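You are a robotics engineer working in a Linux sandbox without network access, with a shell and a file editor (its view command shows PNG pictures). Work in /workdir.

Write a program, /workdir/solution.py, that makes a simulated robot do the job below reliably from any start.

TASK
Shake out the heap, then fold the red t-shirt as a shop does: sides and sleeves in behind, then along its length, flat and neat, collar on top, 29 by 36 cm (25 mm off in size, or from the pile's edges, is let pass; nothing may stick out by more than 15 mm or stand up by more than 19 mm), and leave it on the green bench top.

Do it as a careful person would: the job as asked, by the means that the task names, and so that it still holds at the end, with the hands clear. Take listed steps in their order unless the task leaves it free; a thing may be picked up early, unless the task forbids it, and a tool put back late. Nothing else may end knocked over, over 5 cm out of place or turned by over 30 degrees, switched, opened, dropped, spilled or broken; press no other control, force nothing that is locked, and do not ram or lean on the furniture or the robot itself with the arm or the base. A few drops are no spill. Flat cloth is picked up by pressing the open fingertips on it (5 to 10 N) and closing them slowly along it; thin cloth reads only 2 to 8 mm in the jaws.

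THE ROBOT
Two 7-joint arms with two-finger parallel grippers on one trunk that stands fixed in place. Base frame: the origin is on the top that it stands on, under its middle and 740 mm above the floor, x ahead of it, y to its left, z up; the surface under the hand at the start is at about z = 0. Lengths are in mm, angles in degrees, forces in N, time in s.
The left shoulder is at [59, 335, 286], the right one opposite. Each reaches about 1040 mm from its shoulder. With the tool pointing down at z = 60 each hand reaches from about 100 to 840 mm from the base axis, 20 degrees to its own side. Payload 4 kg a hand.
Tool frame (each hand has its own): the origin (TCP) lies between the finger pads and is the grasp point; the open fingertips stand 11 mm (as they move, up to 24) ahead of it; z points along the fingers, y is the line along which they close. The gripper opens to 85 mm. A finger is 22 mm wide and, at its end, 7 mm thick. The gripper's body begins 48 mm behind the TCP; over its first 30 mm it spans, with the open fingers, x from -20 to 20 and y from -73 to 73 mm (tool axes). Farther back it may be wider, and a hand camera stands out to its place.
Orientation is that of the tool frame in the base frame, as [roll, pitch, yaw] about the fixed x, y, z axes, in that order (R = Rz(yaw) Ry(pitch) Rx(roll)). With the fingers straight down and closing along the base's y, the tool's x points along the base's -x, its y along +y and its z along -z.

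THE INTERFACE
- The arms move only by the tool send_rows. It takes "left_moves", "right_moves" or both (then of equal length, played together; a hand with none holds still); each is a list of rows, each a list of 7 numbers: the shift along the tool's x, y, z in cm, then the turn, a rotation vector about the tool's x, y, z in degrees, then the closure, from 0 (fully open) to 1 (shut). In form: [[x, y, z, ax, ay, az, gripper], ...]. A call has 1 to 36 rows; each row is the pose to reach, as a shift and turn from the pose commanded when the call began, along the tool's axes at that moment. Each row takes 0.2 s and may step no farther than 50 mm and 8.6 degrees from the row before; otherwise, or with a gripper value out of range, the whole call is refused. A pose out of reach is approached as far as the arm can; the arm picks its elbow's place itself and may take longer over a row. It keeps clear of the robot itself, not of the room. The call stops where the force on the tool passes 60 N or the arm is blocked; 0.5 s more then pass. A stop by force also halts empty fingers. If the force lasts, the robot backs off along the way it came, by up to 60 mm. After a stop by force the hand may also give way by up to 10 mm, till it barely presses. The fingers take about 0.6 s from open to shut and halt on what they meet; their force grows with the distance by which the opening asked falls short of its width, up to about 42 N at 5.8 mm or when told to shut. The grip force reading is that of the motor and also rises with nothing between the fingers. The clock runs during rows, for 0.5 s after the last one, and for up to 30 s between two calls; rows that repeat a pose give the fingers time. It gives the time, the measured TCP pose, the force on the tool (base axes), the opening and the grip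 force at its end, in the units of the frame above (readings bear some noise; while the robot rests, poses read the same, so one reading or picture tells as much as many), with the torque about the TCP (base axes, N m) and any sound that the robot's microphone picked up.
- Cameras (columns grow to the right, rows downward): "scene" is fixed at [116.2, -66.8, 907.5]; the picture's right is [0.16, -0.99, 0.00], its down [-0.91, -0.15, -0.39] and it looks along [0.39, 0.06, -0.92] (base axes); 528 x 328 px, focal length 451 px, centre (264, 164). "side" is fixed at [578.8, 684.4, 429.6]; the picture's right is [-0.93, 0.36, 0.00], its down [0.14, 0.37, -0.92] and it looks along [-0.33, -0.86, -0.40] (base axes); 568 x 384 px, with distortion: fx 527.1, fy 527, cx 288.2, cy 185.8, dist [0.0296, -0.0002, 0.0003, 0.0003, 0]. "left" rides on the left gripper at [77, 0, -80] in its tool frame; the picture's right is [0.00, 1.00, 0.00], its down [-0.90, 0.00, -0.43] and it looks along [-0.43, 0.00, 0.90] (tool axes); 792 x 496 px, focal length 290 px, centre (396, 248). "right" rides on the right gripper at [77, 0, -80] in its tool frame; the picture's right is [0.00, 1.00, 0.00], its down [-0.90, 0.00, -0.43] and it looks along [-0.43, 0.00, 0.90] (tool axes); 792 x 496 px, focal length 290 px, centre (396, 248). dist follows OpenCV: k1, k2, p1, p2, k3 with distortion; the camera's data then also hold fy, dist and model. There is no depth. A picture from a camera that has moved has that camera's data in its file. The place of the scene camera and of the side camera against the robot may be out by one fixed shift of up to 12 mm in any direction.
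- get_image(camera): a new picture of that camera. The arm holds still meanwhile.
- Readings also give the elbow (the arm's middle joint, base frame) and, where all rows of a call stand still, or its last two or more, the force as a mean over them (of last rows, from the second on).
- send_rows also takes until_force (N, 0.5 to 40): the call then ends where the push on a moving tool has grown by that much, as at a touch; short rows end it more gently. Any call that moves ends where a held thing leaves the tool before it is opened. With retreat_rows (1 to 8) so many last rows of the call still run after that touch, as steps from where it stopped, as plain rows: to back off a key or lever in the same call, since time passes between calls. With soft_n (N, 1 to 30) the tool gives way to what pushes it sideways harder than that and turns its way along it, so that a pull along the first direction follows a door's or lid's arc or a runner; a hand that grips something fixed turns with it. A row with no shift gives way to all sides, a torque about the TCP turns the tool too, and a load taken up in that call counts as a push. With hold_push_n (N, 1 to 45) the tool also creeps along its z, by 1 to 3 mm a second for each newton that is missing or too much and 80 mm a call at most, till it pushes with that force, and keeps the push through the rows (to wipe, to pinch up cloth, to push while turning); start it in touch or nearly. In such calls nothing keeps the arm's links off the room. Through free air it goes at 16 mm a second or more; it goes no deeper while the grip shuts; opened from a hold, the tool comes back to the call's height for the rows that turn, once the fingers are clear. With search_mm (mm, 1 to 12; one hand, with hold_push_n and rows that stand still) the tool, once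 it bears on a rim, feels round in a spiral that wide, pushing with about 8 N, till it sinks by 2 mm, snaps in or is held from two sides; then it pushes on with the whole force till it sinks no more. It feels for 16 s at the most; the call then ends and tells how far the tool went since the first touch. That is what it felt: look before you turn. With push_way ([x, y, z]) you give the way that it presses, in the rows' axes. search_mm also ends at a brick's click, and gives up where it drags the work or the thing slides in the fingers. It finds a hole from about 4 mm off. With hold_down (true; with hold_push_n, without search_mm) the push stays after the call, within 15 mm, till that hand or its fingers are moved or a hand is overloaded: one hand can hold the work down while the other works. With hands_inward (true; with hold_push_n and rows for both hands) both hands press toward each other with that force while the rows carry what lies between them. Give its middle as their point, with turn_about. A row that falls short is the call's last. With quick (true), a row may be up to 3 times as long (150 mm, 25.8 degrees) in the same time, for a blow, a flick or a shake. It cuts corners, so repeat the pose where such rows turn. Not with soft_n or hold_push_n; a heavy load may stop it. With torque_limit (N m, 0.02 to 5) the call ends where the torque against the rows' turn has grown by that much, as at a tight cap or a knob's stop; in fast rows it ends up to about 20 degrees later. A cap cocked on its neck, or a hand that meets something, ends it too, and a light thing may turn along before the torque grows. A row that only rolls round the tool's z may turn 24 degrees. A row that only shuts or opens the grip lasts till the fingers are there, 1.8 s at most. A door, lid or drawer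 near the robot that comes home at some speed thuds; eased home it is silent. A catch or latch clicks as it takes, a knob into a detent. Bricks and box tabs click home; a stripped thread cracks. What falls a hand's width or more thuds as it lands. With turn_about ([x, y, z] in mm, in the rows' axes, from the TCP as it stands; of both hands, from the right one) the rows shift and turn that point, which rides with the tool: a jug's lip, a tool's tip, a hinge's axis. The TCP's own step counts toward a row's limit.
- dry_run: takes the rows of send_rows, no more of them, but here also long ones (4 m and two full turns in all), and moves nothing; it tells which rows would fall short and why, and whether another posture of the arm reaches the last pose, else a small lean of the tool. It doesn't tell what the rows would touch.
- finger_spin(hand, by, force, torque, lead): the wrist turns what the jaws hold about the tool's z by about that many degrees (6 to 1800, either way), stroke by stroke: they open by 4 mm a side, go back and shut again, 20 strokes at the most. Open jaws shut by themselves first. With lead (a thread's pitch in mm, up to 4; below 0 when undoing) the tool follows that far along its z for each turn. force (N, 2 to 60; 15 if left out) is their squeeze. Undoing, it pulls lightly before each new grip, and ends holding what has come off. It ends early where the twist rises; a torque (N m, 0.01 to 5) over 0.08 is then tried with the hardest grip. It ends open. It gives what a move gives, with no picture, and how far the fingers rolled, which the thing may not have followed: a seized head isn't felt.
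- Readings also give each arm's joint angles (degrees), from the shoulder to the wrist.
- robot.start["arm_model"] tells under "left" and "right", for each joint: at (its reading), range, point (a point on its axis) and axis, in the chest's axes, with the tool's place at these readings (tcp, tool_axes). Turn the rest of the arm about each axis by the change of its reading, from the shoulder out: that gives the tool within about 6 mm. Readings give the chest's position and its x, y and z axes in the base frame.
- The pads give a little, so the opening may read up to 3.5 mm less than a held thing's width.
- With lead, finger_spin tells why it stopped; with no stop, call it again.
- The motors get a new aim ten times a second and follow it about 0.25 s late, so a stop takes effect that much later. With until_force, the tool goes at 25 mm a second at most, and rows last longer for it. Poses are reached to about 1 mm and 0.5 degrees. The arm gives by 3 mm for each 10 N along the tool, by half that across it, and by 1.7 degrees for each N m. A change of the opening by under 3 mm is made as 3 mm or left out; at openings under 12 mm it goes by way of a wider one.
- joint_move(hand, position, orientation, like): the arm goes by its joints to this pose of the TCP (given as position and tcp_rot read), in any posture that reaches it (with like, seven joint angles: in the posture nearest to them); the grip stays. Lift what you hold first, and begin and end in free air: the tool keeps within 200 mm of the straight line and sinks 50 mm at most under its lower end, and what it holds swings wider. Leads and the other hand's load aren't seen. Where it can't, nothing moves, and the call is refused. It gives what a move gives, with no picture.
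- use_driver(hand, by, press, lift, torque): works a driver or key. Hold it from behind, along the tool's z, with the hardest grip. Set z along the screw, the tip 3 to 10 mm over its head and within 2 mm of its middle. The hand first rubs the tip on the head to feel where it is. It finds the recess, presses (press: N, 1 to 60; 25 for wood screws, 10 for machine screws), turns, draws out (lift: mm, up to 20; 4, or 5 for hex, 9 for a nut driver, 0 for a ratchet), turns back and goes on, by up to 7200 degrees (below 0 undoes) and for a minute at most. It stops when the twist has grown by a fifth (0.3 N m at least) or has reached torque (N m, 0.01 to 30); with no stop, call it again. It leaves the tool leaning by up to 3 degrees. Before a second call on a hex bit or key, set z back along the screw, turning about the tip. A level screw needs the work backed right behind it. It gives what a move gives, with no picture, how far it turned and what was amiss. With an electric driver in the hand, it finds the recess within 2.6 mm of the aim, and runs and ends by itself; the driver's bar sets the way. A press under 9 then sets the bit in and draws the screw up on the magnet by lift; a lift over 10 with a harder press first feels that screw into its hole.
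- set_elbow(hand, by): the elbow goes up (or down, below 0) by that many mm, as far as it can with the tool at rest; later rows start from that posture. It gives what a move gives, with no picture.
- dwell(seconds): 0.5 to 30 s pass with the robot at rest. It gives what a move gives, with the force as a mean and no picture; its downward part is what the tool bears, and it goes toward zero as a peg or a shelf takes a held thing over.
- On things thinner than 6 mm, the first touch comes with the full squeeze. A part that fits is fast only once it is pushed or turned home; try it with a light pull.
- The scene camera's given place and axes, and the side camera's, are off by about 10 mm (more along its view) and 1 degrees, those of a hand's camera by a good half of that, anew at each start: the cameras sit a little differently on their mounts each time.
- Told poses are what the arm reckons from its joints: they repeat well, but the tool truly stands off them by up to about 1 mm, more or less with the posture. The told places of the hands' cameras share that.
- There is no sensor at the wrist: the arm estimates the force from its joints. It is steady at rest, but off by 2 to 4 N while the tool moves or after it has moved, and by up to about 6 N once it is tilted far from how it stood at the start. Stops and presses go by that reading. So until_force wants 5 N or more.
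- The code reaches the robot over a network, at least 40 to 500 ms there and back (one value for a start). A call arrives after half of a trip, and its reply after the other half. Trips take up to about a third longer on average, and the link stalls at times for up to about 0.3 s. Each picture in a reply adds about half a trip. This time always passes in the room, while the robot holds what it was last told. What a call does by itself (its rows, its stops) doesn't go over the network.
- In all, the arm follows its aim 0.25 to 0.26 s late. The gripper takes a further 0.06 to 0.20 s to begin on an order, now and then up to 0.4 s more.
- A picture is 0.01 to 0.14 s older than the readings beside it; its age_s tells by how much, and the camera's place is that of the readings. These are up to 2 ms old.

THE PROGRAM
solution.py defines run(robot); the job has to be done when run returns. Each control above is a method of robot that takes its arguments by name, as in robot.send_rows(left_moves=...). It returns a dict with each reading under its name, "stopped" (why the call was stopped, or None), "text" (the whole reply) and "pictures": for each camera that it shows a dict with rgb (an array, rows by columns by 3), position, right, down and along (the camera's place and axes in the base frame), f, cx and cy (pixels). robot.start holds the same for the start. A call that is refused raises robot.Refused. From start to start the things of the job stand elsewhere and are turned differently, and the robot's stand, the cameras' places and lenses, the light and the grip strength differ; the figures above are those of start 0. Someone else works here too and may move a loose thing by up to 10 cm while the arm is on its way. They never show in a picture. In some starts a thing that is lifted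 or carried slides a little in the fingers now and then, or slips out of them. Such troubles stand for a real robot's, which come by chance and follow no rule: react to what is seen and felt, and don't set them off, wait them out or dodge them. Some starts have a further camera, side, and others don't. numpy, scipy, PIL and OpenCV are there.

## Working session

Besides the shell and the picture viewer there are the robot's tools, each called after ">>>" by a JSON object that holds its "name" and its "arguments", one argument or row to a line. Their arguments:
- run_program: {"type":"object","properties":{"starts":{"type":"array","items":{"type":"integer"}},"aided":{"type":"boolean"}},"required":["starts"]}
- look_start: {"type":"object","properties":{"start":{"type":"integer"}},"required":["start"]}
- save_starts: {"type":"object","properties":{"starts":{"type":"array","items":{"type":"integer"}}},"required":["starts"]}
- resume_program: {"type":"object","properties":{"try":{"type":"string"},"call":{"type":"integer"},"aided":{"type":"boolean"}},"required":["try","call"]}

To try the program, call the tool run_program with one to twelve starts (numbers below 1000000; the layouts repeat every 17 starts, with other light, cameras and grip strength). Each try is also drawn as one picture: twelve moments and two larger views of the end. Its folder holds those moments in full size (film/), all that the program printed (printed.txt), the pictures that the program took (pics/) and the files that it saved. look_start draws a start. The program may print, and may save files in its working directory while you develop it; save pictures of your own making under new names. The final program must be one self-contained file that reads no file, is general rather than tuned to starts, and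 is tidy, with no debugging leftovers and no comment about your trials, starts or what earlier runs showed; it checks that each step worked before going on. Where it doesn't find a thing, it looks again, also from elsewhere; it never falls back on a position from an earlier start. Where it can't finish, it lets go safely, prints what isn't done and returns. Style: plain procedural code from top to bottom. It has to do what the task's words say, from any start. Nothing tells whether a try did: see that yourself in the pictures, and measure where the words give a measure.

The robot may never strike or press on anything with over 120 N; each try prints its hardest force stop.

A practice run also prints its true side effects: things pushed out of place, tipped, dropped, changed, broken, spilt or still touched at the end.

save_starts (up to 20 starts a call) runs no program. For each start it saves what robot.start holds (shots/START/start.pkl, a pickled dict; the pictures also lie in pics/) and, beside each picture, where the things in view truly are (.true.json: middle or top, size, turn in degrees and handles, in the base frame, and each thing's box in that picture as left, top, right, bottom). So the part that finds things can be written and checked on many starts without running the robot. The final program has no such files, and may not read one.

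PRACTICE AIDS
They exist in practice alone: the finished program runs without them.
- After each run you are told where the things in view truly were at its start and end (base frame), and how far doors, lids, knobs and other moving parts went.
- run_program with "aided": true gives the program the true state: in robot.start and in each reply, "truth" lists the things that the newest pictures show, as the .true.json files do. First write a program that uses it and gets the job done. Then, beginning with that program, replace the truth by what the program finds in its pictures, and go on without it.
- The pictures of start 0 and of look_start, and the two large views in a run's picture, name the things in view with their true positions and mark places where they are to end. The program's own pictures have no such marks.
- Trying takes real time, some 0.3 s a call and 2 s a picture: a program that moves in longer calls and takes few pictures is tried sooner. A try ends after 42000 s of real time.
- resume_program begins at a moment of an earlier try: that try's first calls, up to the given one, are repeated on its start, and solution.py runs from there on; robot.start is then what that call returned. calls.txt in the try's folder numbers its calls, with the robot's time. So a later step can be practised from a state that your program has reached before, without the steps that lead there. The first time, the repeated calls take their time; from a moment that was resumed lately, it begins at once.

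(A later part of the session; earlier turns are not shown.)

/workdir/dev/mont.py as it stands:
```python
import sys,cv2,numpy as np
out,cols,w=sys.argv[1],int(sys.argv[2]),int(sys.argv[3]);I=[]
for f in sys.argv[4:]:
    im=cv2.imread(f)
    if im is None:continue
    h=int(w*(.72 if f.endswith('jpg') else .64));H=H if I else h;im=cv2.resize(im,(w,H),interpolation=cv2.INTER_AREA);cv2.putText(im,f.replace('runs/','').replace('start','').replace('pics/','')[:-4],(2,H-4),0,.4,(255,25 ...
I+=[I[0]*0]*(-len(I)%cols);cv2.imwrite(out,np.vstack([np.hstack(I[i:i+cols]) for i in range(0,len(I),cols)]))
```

View /workdir/v/a.png

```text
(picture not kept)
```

```bash
cd /workdir; for d in 7_2 4_2 1_3 3_3 14_2 13_2; do echo "### $d"; grep -B1 '^TROUBLE' loc/$d/log.txt | grep ^risk | cut -c1-330 | head -2; done; python3 dev/mont.py v/a.png 4 400 $(ls loc/12_2/s*.jpg | tail -4) $(ls loc/3_2/s*.jpg | tail -4); grep "hem slid" loc/12_2/log.txt loc/3_2/log.txt
```

```text
### 7_2
risk 29 right room -15 row 28 at [35, -108, 8, 66, 38, 0, 0]
risk 61 right short 34 row 18 at [172, -175, 109, 66, 0, 0, 0] q [-18, 11, -79, 138, 16, 42, -8]; right room -17 row 28 at [33, -112, 8, 66, 38, 0, 0]
### 4_2
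risk 31 right room -17 row 28 at [40, -102, 8, 69, 38, 0, 0]
risk 78 right room -64 row 28 at [69, -27, 8, -111, 38, 0, 0]
### 1_3
risk 32 left room 3 row 20 at [404, 693, 40, -105, 0, 0, 0]; right joint 7 0 row 21 at [198, -3, 32, -105, 0, 0, 0]; right room -2 row 28 at [130, 15, 8, -105, 38, 0, 0]
### 3_3
risk 29 right short 8 row 33 at [44, -126, 110, -102, 38, 0, 0] q [152, 10, 67, 141, -15, 39, -175]; right joint 7 0 row 21 at [159, -151, 72, -102, 0, 0, 0]; right room -7 row 30 at [44, -126, 8, -102, 38, 0, 0]
risk 29 right short 9 row 33 at [43, -131, 110, -102, 38, 0, 0] q [153, 10, 68, 141, -15, 39, -175]; right joint 7 0 row 22 at [131, -149, 40, -102, 0, 0, 0]; right room -6 row 30 at [43, -131, 8, -102, 38, 0, 0]
### 14_2
risk 74 right room -60 row 27 at [72, -28, 8, 75, 38, 0, 0]
risk 49 right room -35 row 27 at [61, -69, 8, 75, 38, 0, 0]
### 13_2
risk 28 left short 7 row 32 at [48, 115, 110, 102, 38, 0, 0] q [146, 9, 62, 141, -14, 37, -175]; left joint 7 0 row 25 at [58, 117, 7, 102, 0, 0, 0]; left room -7 row 29 at [48, 115, 8, 102, 38, 0, 0]
risk 49 left joint 7 0 row 29 at [57, 73, 8, 102, 38, 0, 0]; left room -31 row 29 at [57, 73, 8, 102, 38, 0, 0]
loc/12_2/log.txt:hem slid [ 10.  20. -64.  nan] lanes [-357, -158] hem [656, 648, -395, -120]
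loc/3_2/log.txt:hem slid [21. 21. nan nan] lanes [-407, -209] hem [490, 487, -444, -181]
```

View /workdir/v/a.png

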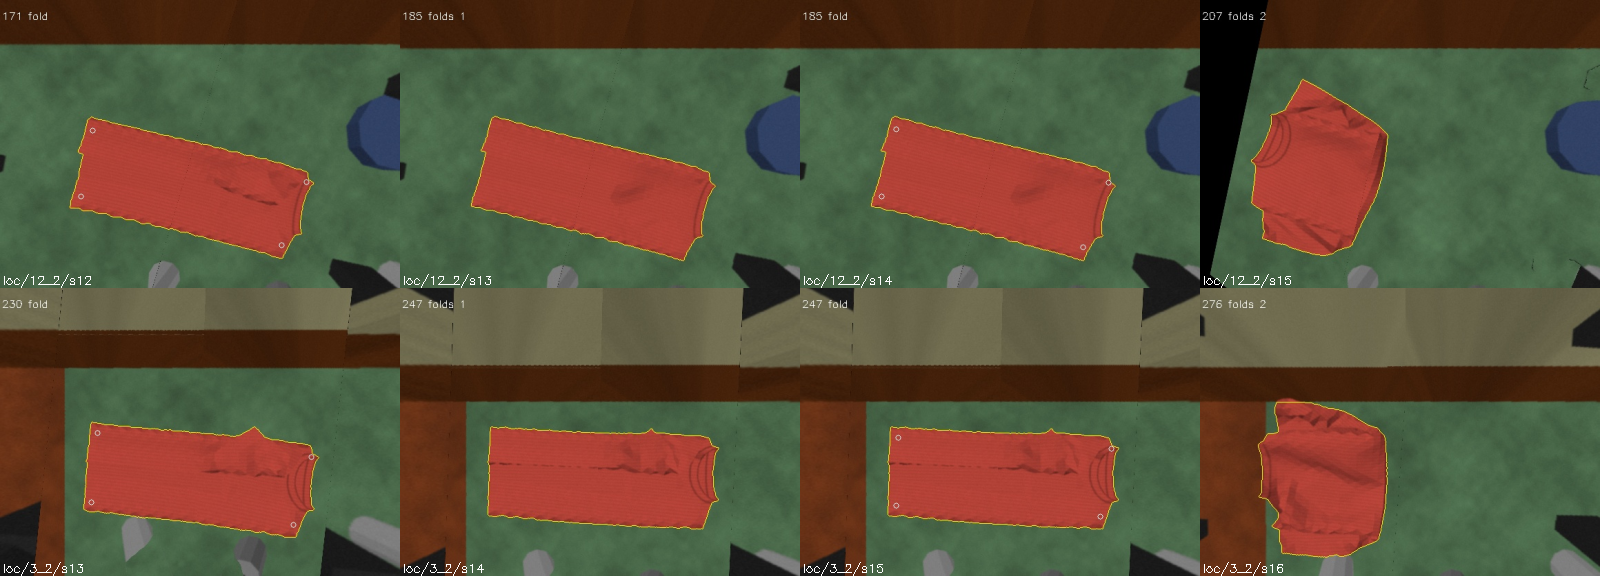

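```bash
cd /workdir; wc -l src/*; cat build.sh; cat src/a_motion.py
```

```text
  298 src/a_motion.py
  237 src/b_vision.py
  267 src/c_shirt.py
  186 src/d_hands.py
  384 src/e_steps.py
   49 src/z_dev.py
 1421 total
#!/bin/bash
# dev build -> $1 (default dev_solution.py); "final" strips the DEV lines into solution.py
cd /workdir
if [ "$1" = final ]; then cat src/[a-y]_*.py | grep -v '#DEV$' > solution.py; else cat src/[a-z]_*.py > ${1:-dev_solution.py}; fi
"""Shake out a heaped t-shirt and fold it as a shop does, with two arms and their hand cameras."""
import contextlib
import itertools

import cv2
import numpy as np
from scipy.optimize import least_squares
from scipy.spatial import cKDTree
from scipy.spatial.transform import Rotation as Rot

HANDS = ("left", "right")
OTHER = {"left": "right", "right": "left"}
SIDE = {"left": 1, "right": -1}
UPPER_ARM, FOREARM, WRIST_TO_TIPS, SHOULDER_HEIGHT = 420.8, 314.3, 331.0, 286.0
# Balls that cover a gripper, its camera and the wrist: tool x, y, z and radius.
HAND_BALLS = np.array([[0, 0, 8, 14], [0, 45, -60, 28], [0, -45, -60, 28], [0, 0, -100, 44], [80, 0, -82, 22],
                       [-45, 0, -110, 24], [55, 24, -155, 26], [55, -24, -155, 26], [0, 0, -170, 46],
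                       [0, 0, -240, 52], [0, 0, -310, 56]], float)
ARM_RADII = np.r_[HAND_BALLS[:, 3], 50, 50, 50, 58, 52, 52, 52]

# What is known of the robot and the room, and the last readings.
W = {}


class Trouble(Exception):
    """A step did not work out."""


class OutOfReach(Trouble):
    """A step can't be done where the shirt lies."""


def unit(v):
    return np.asarray(v, float) / max(np.linalg.norm(v), 1e-9)


def heading(v):
    return np.degrees(np.arctan2(v[1], v[0]))


def direction(angle):
    return np.array([np.cos(np.radians(angle)), np.sin(np.radians(angle))])


def axes_of(angle):
    """Rows: the direction at this angle, and the one to its left."""
    return np.array([direction(angle), direction(angle + 90)])


def wrap(angle):
    return (angle + 180) % 360 - 180


def at(xy, z):
    return np.array([xy[0], xy[1], z], float)


# ---------------------------------------------------------------- arms
# A hand's state: the place of its fingertips (3), the way in which its camera stands out (yaw), the opening,
# and its lean (2) beyond the tilt that the arm needs at that place.

def load_arms(start):
    W["arm"], W["shoulder"], W["state"] = {}, {}, {}
    chest = np.array(start["chest position"], float)
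    for hand in HANDS:
        model = start["arm_model"][hand]
        axes = np.array([unit(a) for a in model["axis"]])
        points = np.array(model["point"]) + chest
        W["arm"][hand] = dict(at=np.array(model["at"]), limits=np.array(model["range"]).T, axes=axes, points=points,
                              skew=np.array([np.cross(np.eye(3), a) for a in axes]), tcp=model["tcp"] + chest,
                              tool=Rot.from_matrix(np.array(model["tool_axes"]).T).as_matrix())
        W["shoulder"][hand] = points[0, :2]
        sync(hand)


def forward(hand, q):
    """Tool place and axes, and the joints' places and axes, for a stack of postures."""
    arm = W["arm"][hand]
    a = np.radians(q - arm["at"])[..., None, None]
    turns = np.eye(3) + np.sin(a) * arm["skew"] + (1 - np.cos(a)) * (arm["skew"] @ arm["skew"])
    links = np.diff(np.vstack([arm["points"], arm["tcp"]]), axis=0)
    for j in range(1, 7):
        turns[:, j] = turns[:, j - 1] @ turns[:, j]
    ends = arm["points"][0] + np.cumsum((turns @ links[..., None])[..., 0], axis=1)
    joints = np.concatenate([np.broadcast_to(arm["points"][0], (len(q), 1, 3)), ends[:, :6]], axis=1)
    return ends[:, 6], turns[:, 6] @ arm["tool"], joints, (turns @ arm["axes"][..., None])[..., 0]


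def cover(place, turn, joints):
    shoulder, elbow, wrist = joints[:, 1:2], joints[:, 3:4], joints[:, 5:6]
    return np.concatenate([place[:, None] + HAND_BALLS[:, :3] @ turn.transpose(0, 2, 1),
                           wrist + (elbow - wrist) * np.array([.25, .5, .75, 1])[:, None],
                           elbow + (shoulder - elbow) * np.array([.25, .5, .75])[:, None]], axis=1)


def follow(hand, places, turns):
    """Postures that the arm takes along several paths, the balls that cover it, and how far it falls short."""
    low, high = W["arm"][hand]["limits"]
    q = np.tile(np.array(W["reply"][hand + "_joint angles"], float), (len(places), 1))
    place, turn, joints, axes = forward(hand, q)
    postures, balls, short = [], [], []
    for k in range(places.shape[1]):
        for step in range(3):
            d = turns[:, k] @ turn.transpose(0, 2, 1)
            error = np.c_[(places[:, k] - place) / 300, (d - d.transpose(0, 2, 1))[:, [2, 0, 1], [1, 2, 0]] / 2]
            if step == 2:
                break
            jac = np.concatenate([np.cross(axes, place[:, None] - joints) / 300, axes], axis=2)
            jac = jac * ((q > low) & (q < high) | (step == 0))[..., None]
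            dq = jac @ np.linalg.solve(jac.transpose(0, 2, 1) @ jac + 1e-3 * np.eye(6), error[..., None])
            q = np.clip(q + np.clip(np.degrees(dq[..., 0]), -25, 25), low, high)
            place, turn, joints, axes = forward(hand, q)
        postures.append(q)
        balls.append(cover(place, turn, joints))
        short.append(300 * np.linalg.norm(error, axis=1))
    return np.stack(postures, 1), np.stack(balls, 1), np.stack(short, 1)


def tilt_for(hand, places):
    """The least tilt of the fingers (a rotation vector) that leaves the arm at ease and the wrist off the wall."""
    out = places[:, :2] - W["shoulder"][hand]
    reach = np.linalg.norm(out, axis=1)[:, None]
    tilts = np.arange(-35, 120, 1.0)
    a = reach - WRIST_TO_TIPS * np.sin(np.radians(tilts))
    b = places[:, 2:] + WRIST_TO_TIPS * np.cos(np.radians(tilts)) - SHOULDER_HEIGHT
    span = np.hypot(a, b)
    bend = np.arccos(np.clip((span ** 2 - UPPER_ARM ** 2 - FOREARM ** 2) / (2 * UPPER_ARM * FOREARM), -1, 1))
    lift = np.arctan2(a, b) - np.arctan2(FOREARM * np.sin(bend), UPPER_ARM + FOREARM * np.cos(bend))
    wrist = 180 - tilts - np.degrees(lift + bend)
    strain = ((np.maximum(span - 700, 0) / 3) ** 2 + (np.maximum(275 - span, 0) / 3) ** 2
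              + np.maximum(wrist - 100, 0) ** 2 + np.maximum(12 - wrist, 0) ** 2 + (np.maximum(90 - a, 0) / 10) ** 2)
    cost = strain + 2 * np.abs(tilts)
    weight = np.exp(cost.min(1, keepdims=True) - cost)
    tilt = np.c_[out[:, 1], -out[:, 0]] / reach * ((weight * tilts).sum(1) / weight.sum(1))[:, None]
    if "bench" in W:
        back, left = W["bench"]["axes"]
        need = np.clip((places[:, :2] @ back - W["bench"]["wall"] + 130) / 3, -90, 32)
        tilt -= np.maximum(need + tilt @ left, 0)[:, None] * left
    return tilt


def tips_ahead(opening):
    """How far the fingertips stand ahead of the TCP."""
    return 11 + 53 * (np.cos(np.arcsin((opening / 2 - 5.1) / 57)) - 0.755)


def tips_offset(turns, opening):
    """From the TCP to the middle between the fingertips, taken at the height of their lowest corner."""
    axes = turns.as_matrix()
    sag = 8 * np.abs(axes[..., 2, 0:1]) + opening / 2 * np.abs(axes[..., 2, 1:2])
    return axes[..., 2] * tips_ahead(opening) - sag * [0, 0, 1]


def tool_poses(hand, states):
    lean = np.c_[tilt_for(hand, states[:, :3]) + states[:, 5:7], np.zeros(len(states))]
    upright = Rot.from_euler("xz", np.c_[np.full(len(states), 180), states[:, 3]], degrees=True)
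    turns = Rot.from_rotvec(lean, degrees=True) * upright
    return states[:, :3] - tips_offset(turns, states[:, 4:5]), turns


def azimuth(hand, place):
    return heading(np.asarray(place[:2]) - W["shoulder"][hand])


def sync(hand):
    """Take the hand's state from its readings."""
    reply, arm = W["reply"], W["arm"][hand]
    turn = Rot.from_euler("xyz", reply[hand + "_tcp_rot"], degrees=True)
    z = turn.apply([0, 0, 1])
    opening = W["state"][hand][4] if hand in W["state"] else min(reply[hand + "_gripper_width"], 85)
    place = reply[hand + "_position"] + tips_offset(turn, opening)
    lean = unit(np.cross([0, 0, -1], z)) * np.degrees(np.arccos(np.clip(-z[2], -1, 1)))
    yaw = heading((Rot.from_rotvec(-lean, degrees=True) * turn).apply([1, 0, 0]))
    near = azimuth(hand, place) - reply[hand + "_joint angles"][6] * arm["axes"][6] @ arm["tool"][:, 2]
    W["state"][hand] = np.r_[place, near + wrap(yaw - near), opening, lean[:2] - tilt_for(hand, place[None])[0]]


def place_of(hand):
    return W["state"][hand][:3].copy()


def pose(place=None, yaw=None, opening=None, lean=None):
    """A hand's goal; what is left out stays as it is."""
    goal = np.full(7, np.nan)
    for part, value in ((slice(0, 3), place), (3, yaw), (4, opening), (slice(5, 7), lean)):
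        if value is not None:
            goal[part] = value
    return goal


def trace(ways, quick=False, parts=12):
    """Row by row states of both hands through waypoints: dicts of goals by hand, maybe with speed and rows."""
    now = W["state"]
    rows = {hand: [] for hand in HANDS}
    fine = np.linspace(0, 1, parts + 1)
    for way in ways:
        goal = {hand: np.where(np.isnan(way[hand]), now[hand], way[hand]) if hand in way else now[hand]
                for hand in HANDS}
        need = np.full(parts, way.get("rows", 1) / parts)
        for hand in HANDS:
            if hand in way:
                places, turns = tool_poses(hand, now[hand] + fine[:, None] * (goal[hand] - now[hand]))
                angles = np.degrees((turns[:-1].inv() * turns[1:]).magnitude())
                lengths = np.linalg.norm(np.diff(places, axis=0), axis=1)
                need = np.maximum(need, np.maximum(angles / (20 if quick else 7.4),
                                                   5 * lengths / way.get("speed", 235)))
        clock = np.r_[0, np.cumsum(need)]
        count = int(np.ceil(clock[-1] - 0.02))
        shares = np.interp(np.arange(1, count + 1) * clock[-1] / count, clock, fine)
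        for hand in HANDS:
            rows[hand].append(now[hand] + shares[:, None] * (goal[hand] - now[hand]))
        now = goal
    return {hand: np.vstack(rows[hand]) for hand in HANDS}


def room_gaps(balls):
    """Least clearance between an arm and the walls, the things past the bench's end, the post and the arms' feet."""
    x, y, z = balls[..., 0], balls[..., 1], balls[..., 2]
    gaps = np.hypot(x + 0.2 * np.maximum(z - 90, 0), y) - np.where(z < 150, 65, 25)
    for foot in W["shoulder"].values():
        apart = np.hypot(np.hypot(x - foot[0], y - foot[1]), np.maximum(z - SHOULDER_HEIGHT, 0)) - 50
        gaps[..., :-3] = np.minimum(gaps, apart)[..., :-3]
    gaps[..., 1:] = np.minimum(gaps, z)[..., 1:]
    if "bench" in W:
        bench = W["bench"]
        back, left = np.moveaxis(balls[..., :2] @ bench["axes"].T, -1, 0)
        gaps = np.minimum(gaps, np.minimum(bench["wall"] - back, left - bench["right"]))
        for past, height in ((80, 100), (200, 350)):
            gaps = np.minimum(gaps, np.hypot(np.maximum(bench["left"] + past - left, 0), np.maximum(z - height, 0)))
    return (gaps - ARM_RADII).min(-1)


def rehearse(traces):
    """For each trace, how badly (in mm) it would fall short, pass a joint's end or come too near to something,
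    and how far the elbows would have drifted sideways by its end."""
    length = max(len(t["left"]) for t in traces)
    risk, drift, body = np.zeros(len(traces)), np.zeros(len(traces)), {}
    for hand in HANDS:
        states = np.stack([np.vstack([t[hand]] + [t[hand][-1:]] * (length - len(t[hand]))) for t in traces])
        if (states == W["state"][hand]).all():
            states = states[:, :1]
        distinct, index = np.unique(states.reshape(-1, 7), axis=0, return_inverse=True)
        places, turns = tool_poses(hand, distinct)
        index = index.reshape(len(traces), -1)
        q, body[hand], short = follow(hand, places[index], turns.as_matrix()[index])
        low, high = W["arm"][hand]["limits"]
        risk += np.maximum(short - 4, 0).max(1) + np.maximum(4 - np.minimum(q - low, high - q), 0).max((1, 2))
        risk += np.maximum(14 - room_gaps(body[hand]), 0).max(1)
        drift += np.abs(q[:, -1, 2])
    apart = np.linalg.norm(body["left"][:, :, :, None] - body["right"][:, :, None], axis=-1)
    return risk + np.maximum(16 - (apart - ARM_RADII[:, None] - ARM_RADII).min((1, 2, 3)), 0), drift


def play(rows, **options):
    """Send a trace; it is trouble if it doesn't run to its end."""
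    hands = [hand for hand in HANDS if (rows[hand] != W["state"][hand]).any()] or ["left"]
    for first in range(0, len(rows["left"]), 36):
        call, ends = {}, {}
        for hand in hands:
            states = rows[hand][first:first + 36]
            places, turns = tool_poses(hand, np.vstack([W["state"][hand], states]))
            back = turns[0].inv()
            call[hand + "_moves"] = np.c_[back.apply(places[1:] - places[0]) / 10,
                                          (back * turns[1:]).as_rotvec(degrees=True),
                                          np.clip(1 - states[:, 4] / 85, 0, 1)].tolist()
            ends[hand] = states[-1].copy(), places[-1]
        reply = W["reply"] = W["robot"].send_rows(**call, **options)
        missed = 0
        for hand, (state, place) in ends.items():
            if not reply["stopped"]:
                W["state"][hand] = state
            elif reply[hand + "_gripper_width"] > 16 or W["state"][hand][4] > 0:
                W["state"][hand][4] = min(reply[hand + "_gripper_width"], 85)
            miss = np.linalg.norm(place - reply[hand + "_position"])
            missed = max(missed, miss)
            if reply["stopped"] or miss > 15 or miss > 5 and state[2] > 100 and state[4] > 0:
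                sync(hand)
        report(call, options, missed)  #DEV
        if reply["stopped"] or missed > 30:
            raise Trouble(reply["stopped"] or "an arm fell short")


def move(*ways, quick=False):
    rows = trace(ways, quick, 96)
    risk = rehearse([rows])[0][0]
    log("risk", round(risk), why(rows)) if risk > 0 else None  #DEV
    if risk > 25:
        raise Trouble("the way is not free")
    play(rows, **({"quick": True} if quick else {}))


def choose(plans, extra=0):
    """The index of the best of several lists of waypoints, and its risk."""
    traces = [trace(ways) for ways in plans]
    risk, drift = rehearse(traces)
    best = int(np.argmin(6 * risk + 0.15 * drift + [len(t["left"]) for t in traces] + np.asarray(extra)))
    log("choose", best, "of", len(plans), "risk", round(risk[best]), "rows", len(traces[best]["left"]), why(traces[best]) if risk[best] else "")  #DEV
    return best, risk[best]
```

```bash
cd /workdir; cat src/b_vision.py
```

```text
# ---------------------------------------------------------------- pictures

CELL = 2.0
CORNER = np.array([-400.0, -1100.0])
GRID = np.stack(np.meshgrid(CORNER[0] + CELL * np.arange(700), CORNER[1] + CELL * np.arange(1100), indexing="ij"),
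                -1).astype(np.float32)


def shoot(camera):
    return labelled(W["robot"].get_image(camera=camera)["pictures"][camera], camera)


def labelled(picture, camera):
    """A picture with its camera's name and the pixels that the hand's own fingers leave free."""
    free = np.ones(np.shape(picture["rgb"])[:2], np.uint8)
    if camera in HANDS:
        half, tips = W["state"][camera][4] / 2, tips_ahead(W["state"][camera][4]) + 4
        for side in (1, -1):
            finger = np.array([(-14, half - 5, tips), (-14, half + 11, tips), (14, half - 5, tips - 10),
                               (16, half + 27, -24), (22, half + 60, -50), (40, half - 12, -40)]) * [1, side, 1]
            seen = (finger - [77, 0, -80]) @ np.array([[0, 1, 0], [-0.902, 0, -0.431], [-0.431, 0, 0.902]]).T
            pixels = [picture["cx"], picture["cy"]] + picture["f"] * seen[:, :2] / seen[:, 2:]
            cv2.fillConvexPoly(free, cv2.convexHull(pixels.astype(np.int32)), 0)
        free[int(picture["cy"] + 0.74 * picture["f"]):] = 0
    return dict(picture, name=camera, free=free > 0)


def camera_of(picture, fix=None):
    """The camera's place and its axes (columns), set right by what the survey found."""
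    axes = np.array([picture[k] for k in ("right", "down", "along")], float).T
    if fix is None:
        fix = W["fix"].get(picture["name"], np.zeros(6))
    return picture["position"] + axes @ fix[:3], axes @ Rot.from_rotvec(fix[3:], degrees=True).as_matrix()


def to_bench(picture, pixels, fix=None):
    """Where the rays through these pixels meet the bench top, and how long they are."""
    place, axes = camera_of(picture, fix)
    rays = np.c_[(pixels + 0.5 - [picture["cx"], picture["cy"]]) / picture["f"], np.ones(len(pixels))] @ axes.T
    depth = place[2] / np.maximum(-rays[:, 2], 0.05)
    return place[:2] + rays[:, :2] * depth[:, None], depth * np.linalg.norm(rays, axis=1)


def sample(picture, image, points, height):
    """An image's values at points of a level plane; zero where the camera doesn't see them."""
    place, axes = camera_of(picture)
    seen = points @ axes[:2].astype(np.float32) + ((at((0, 0), height) - place) @ axes).astype(np.float32)
    scale = np.float32(picture["f"]) / np.maximum(seen[..., 2], 1e-3)
    return cv2.remap(image, (seen[..., 0] * scale + np.float32(picture["cx"] - 0.5)).clip(-9, 9999),
                     (seen[..., 1] * scale + np.float32(picture["cy"] - 0.5)).clip(-9, 9999), cv2.INTER_LINEAR)


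def colours(picture):
    """Masks of the red cloth, the green top and brown wood."""
    rgb = cv2.GaussianBlur(np.asarray(picture["rgb"], np.float32), (0, 0), 0.7) + 4
    red, blue = np.log(rgb[..., 0] / rgb[..., 1]), np.log(rgb[..., 2] / rgb[..., 1])
    if picture["name"] not in W["cast"]:
        greenish = (red < -0.1) & (blue < -0.05) & (rgb[..., 1] > 35) & picture["free"]
        if greenish.sum() > 2000:
            W["cast"][picture["name"]] = np.median(red[greenish]), np.median(blue[greenish])
    top_red, top_blue = W["cast"].get(picture["name"], (-0.35, -0.3))
    red, blue = red - top_red, blue - top_blue
    warm = (red > 0.65) & picture["free"]
    cloth = warm & (blue > -0.14) & (blue + 0.9 * red > 0.67)
    return cloth, (red < 0.14) & (np.abs(blue) < 0.16) & (rgb[..., 1] > 20) & picture["free"], warm & ~cloth


def cell_of(points):
    index = np.round((np.asarray(points) - CORNER) / CELL).astype(int)
    return index[..., 0].clip(0, GRID.shape[0] - 1), index[..., 1].clip(0, GRID.shape[1] - 1)


def disc(radius):
    return cv2.getStructuringElement(cv2.MORPH_ELLIPSE, (2 * int(radius / CELL) + 1,) * 2)


def evidence(pictures):
    """For each cell of the bench and each picture, how much it shows cloth and how much bare top."""
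    cloth, bare = [], []
    for picture in pictures:
        red, green, wood = colours(picture)
        both = sample(picture, np.dstack([red, green, wood]).astype(np.float32), GRID, 2.0)
        cloth.append(both[..., 0])
        bare.append(both[..., 1] + both[..., 2])
    return np.array(cloth), np.array(bare)


def shirt_mask(pictures, footprint=False):
    """The shirt as seen from above; with footprint, only where no picture shows the bare top."""
    cloth, bare = evidence(pictures)
    if footprint:
        mask = (cloth.max(0) > 0.5) & (bare.max(0) < 0.5)
    else:
        near = np.array([1 / np.maximum(((GRID - np.float32(p["position"][:2])) ** 2).sum(-1) + p["position"][2] ** 2,
                                        1) ** 2 for p in pictures])
        mask = (((cloth - bare) * near).sum(0) > 0) & (cloth.max(0) > 0.3)
    mask = cv2.morphologyEx((mask & W["area"]).astype(np.uint8), cv2.MORPH_OPEN, disc(3))
    count, labels, stats, _ = cv2.connectedComponentsWithStats(cv2.morphologyEx(mask, cv2.MORPH_CLOSE, disc(4)))
    on_bench = np.bincount(labels[W["top"]], minlength=count)[1:]
    if count < 2 or on_bench.max() * CELL ** 2 < 1000:
        return None
    outer = cv2.findContours((labels == 1 + on_bench.argmax()).astype(np.uint8), cv2.RETR_EXTERNAL,
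                             cv2.CHAIN_APPROX_NONE)[0]
    return cv2.drawContours(np.zeros_like(mask), outer, 0, 1, -1)


def outline_of(mask):
    contour = max(cv2.findContours(mask, cv2.RETR_EXTERNAL, cv2.CHAIN_APPROX_NONE)[0], key=len)
    return CORNER + CELL * contour[:, 0, ::-1]


# ---------------------------------------------------------------- the room

def green_rim(picture):
    """Pixels on the rim of the green top, the rim's direction at each, and some pixels from its inside."""
    green = cv2.morphologyEx(colours(picture)[1].astype(np.uint8), cv2.MORPH_OPEN, np.ones((7, 7)))
    count, labels, stats, _ = cv2.connectedComponentsWithStats(green)
    green = ((stats[:, cv2.CC_STAT_AREA] > 5000)[labels] & (green > 0)).astype(np.uint8)
    rim = cv2.morphologyEx(green, cv2.MORPH_GRADIENT, np.ones((3, 3)))
    rim &= cv2.erode(picture["free"].astype(np.uint8), np.ones((13, 13)), borderValue=0)
    rows, columns = [index[::5] for index in np.nonzero(rim)]
    slope = np.gradient(cv2.GaussianBlur(green.astype(np.float32), (0, 0), 4))
    along = np.c_[slope[0][rows, columns], -slope[1][rows, columns]]
    along /= np.maximum(np.linalg.norm(along, axis=1, keepdims=True), 1e-9)
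    return np.c_[columns, rows].astype(float), along, 4.0 * np.argwhere(green[::4, ::4])[:, ::-1]


def fit_bench(pictures):
    """Fit a rectangle to the green top, and with it the small errors of the two hand cameras."""
    rims, alongs, insides = zip(*[green_rim(p) for p in pictures])
    rim, length = map(np.concatenate, zip(*[to_bench(p, r) for p, r in zip(pictures, rims)]))
    step = np.vstack([to_bench(p, r + a)[0] for p, r, a in zip(pictures, rims, alongs)]) - rim
    outward, weight = np.degrees(np.arctan2(step[:, 0], -step[:, 1])), 600 / length * (length < 1400)
    inside, far = map(np.concatenate, zip(*[to_bench(p, i[::7]) for p, i in zip(pictures, insides)]))
    inside = np.unique(np.round(inside[far < 1400] / 20), axis=0) * 20

    def edges(angle):
        """The places of the front, back, right and left edges if the top is turned so, and the votes for them."""
        found = []
        for out, facing in zip(np.kron(axes_of(angle), [[-1], [1]]), (180, 0, -90, 90)):
            bins = ((rim @ out + 2000) / 5).astype(int).clip(0, 800)
            votes = np.bincount(bins, (np.abs(wrap(outward - angle - facing)) < 10) * (weight > 0), 801)
            votes = np.convolve(votes[:800], [1, 2, 3, 3, 3, 2, 1], "same")
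            nearest, farthest = np.percentile(inside @ out, [94, 99.7])
            votes[:int((nearest + 2000) / 5)] = 0
            found.append((5 * votes.argmax() - 1997.5 if votes.max() > 250 else farthest, votes.max()))
        return np.array(found).T * [[-1, 1, -1, 1], [1, 1, 1, 1]]

    angle = max(np.arange(-45, 45, 1.0), key=lambda angle: edges(angle)[1].sum())
    if np.diff(edges(angle)[0]) @ [1, 0, -1] > 0:
        angle -= 90 * np.sign(angle)
    guess = np.r_[angle, edges(angle)[0], np.zeros(12)]
    spread = np.r_[5, [40] * 4, [4, 4, 9, 0.5, 0.5, 0.5] * 2]
    side = np.abs(wrap(outward[:, None] - angle - [180, 0, -90, 90])).argmin(1)
    weight *= (np.abs((outward - angle + 45) % 90 - 45) < 12) & (edges(angle)[1][side] > 250)

    def gaps(x):
        points = np.vstack([to_bench(p, r, x[5:].reshape(2, 6)[HANDS.index(p["name"])])[0]
                            for p, r in zip(pictures, rims)]) @ axes_of(x[0]).T
        return points[np.arange(len(side)), side // 2] - x[1 + side]

    x = guess
    for gate in (25, 12, 6):
        trust = weight * (np.abs(gaps(x)) * weight < gate) / 4
        x = least_squares(lambda x: np.r_[gaps(x) * trust, (x - guess) / spread], x,
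                          loss="soft_l1", f_scale=0.5, x_scale=spread, max_nfev=12).x
    log("bench", x.round(2).tolist(), I(edges(angle)[1]), np.bincount(side[trust > 0]), np.abs(gaps(x)[trust > 0]).mean().round(2))  #DEV
    W["fix"] = dict(zip(HANDS, x[5:].reshape(2, 6)))
    W["bench"] = dict(angle=x[0], axes=axes_of(x[0]), front=x[1], wall=x[2], right=x[3], left=x[4])
    for hand in HANDS:
        sync(hand)


def map_room(pictures):
    """Mark the bench top, and for each cell how far it is from anything on which cloth can't lie."""
    bench = W["bench"]
    back, left = np.moveaxis(GRID @ bench["axes"].T, -1, 0)
    strip = (back > bench["front"]) & (back < bench["wall"]) & (left > bench["right"])
    W["top"], W["area"] = strip & (left < bench["left"]), strip & (left < bench["left"] + 85)
    cloth, bare = evidence(pictures)
    seen = np.max([sample(p, p["free"].astype(np.float32), GRID, 2.0) for p in pictures], axis=0) > 0.5
    free = (((cloth + bare).max(0) > 0.5) | W["top"] & ~seen) & strip & (left < bench["left"] + 60)
    free = cv2.morphologyEx(free.astype(np.uint8), cv2.MORPH_CLOSE, disc(12))
    _, labels, stats, _ = cv2.connectedComponentsWithStats(1 - free)
    free[(stats[:, cv2.CC_STAT_AREA] * CELL ** 2 < 5000)[labels]] = 1
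    for x, y, radius in [(*foot, 50) for foot in W["shoulder"].values()] + [(0, 0, 60)]:
        free[np.hypot(GRID[..., 0] - x, GRID[..., 1] - y) < radius] = 0
    W["room"] = CELL * (cv2.distanceTransform(free, cv2.DIST_L2, 5) - cv2.distanceTransform(1 - free, cv2.DIST_L2, 5))


def raise_elbows():
    """Bring an elbow that has drifted sideways back up."""
    for hand in HANDS:
        angles = W["reply"][hand + "_joint angles"]
        if angles[1] < 5 or abs(angles[2]) > 75:
            out = azimuth(hand, place_of(hand))
            W["reply"] = W["robot"].joint_move(
                hand=hand, position=W["reply"][hand + "_position"], orientation=W["reply"][hand + "_tcp_rot"],
                like=[-out, 18, 0, 58, 0, 98, float(wrap(out - W["state"][hand][3]))])
            log("joint_move", hand, I(angles), I(W["reply"][hand + "_joint angles"]), W["reply"]["clock"])  #DEV
            angles = W["reply"][hand + "_joint angles"]
            sync(hand)
        if abs(angles[2]) > 20 and angles[1] > 11:
            W["reply"] = W["robot"].set_elbow(hand=hand, by=100)
            log("elbow", hand, I(angles), I(W["reply"][hand + "_joint angles"]), W["reply"]["clock"])  #DEV
            sync(hand)


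def survey():
    """Look round from two spots well inside the green top; gives the pictures."""
    first = [labelled(p, name) for name, p in W["robot"].start["pictures"].items()]
    green = np.vstack([to_bench(p, green_rim(p)[2])[0] for p in first])
    hull = cv2.convexHull(green[np.linalg.norm(green, axis=1) < 1300].astype(np.float32))
    spots, merits = {}, {}
    for hand in HANDS:
        reach, angle = np.array(list(itertools.product((470, 430, 390, 350), range(-70, 71, 5)))).T
        spots[hand] = W["shoulder"][hand] + (reach * direction(angle)).T
        inside = [cv2.pointPolygonTest(hull, tuple(p), True) for p in spots[hand]]
        merits[hand] = (np.minimum(inside, 170) + 0.2 * reach - 0.3 * np.abs(angle)
                        - 0.03 * np.linalg.norm(spots[hand] - place_of(hand)[:2], axis=1))
    apart = (spots["left"][:, None] - spots["right"]) @ unit(place_of("left") - place_of("right"))[:2]
    merit = merits["left"][:, None] + merits["right"] + np.minimum(apart, 320)
    spots = {hand: spots[hand][k] for hand, k in zip(HANDS, np.unravel_index(merit.argmax(), merit.shape))}
    log("perch", spots)  #DEV
    ahead = np.mean([azimuth(hand, spots[hand]) for hand in HANDS])
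    move({hand: pose(at(spots[hand], 250), opening=85, lean=(0, 0)) for hand in HANDS},
         {hand: pose(yaw=ahead) for hand in HANDS})
    raise_elbows()
    pictures = [p for p in first if p["name"] in HANDS]
    for turn, height in ((80, 380), (-80, 380), (0, 380)):
        move({hand: pose(at(spots[hand], height), ahead + turn) for hand in HANDS})
        pictures += [shoot(hand) for hand in HANDS]
    fit_bench(pictures)
    map_room(pictures)
    return pictures[-6:]
```

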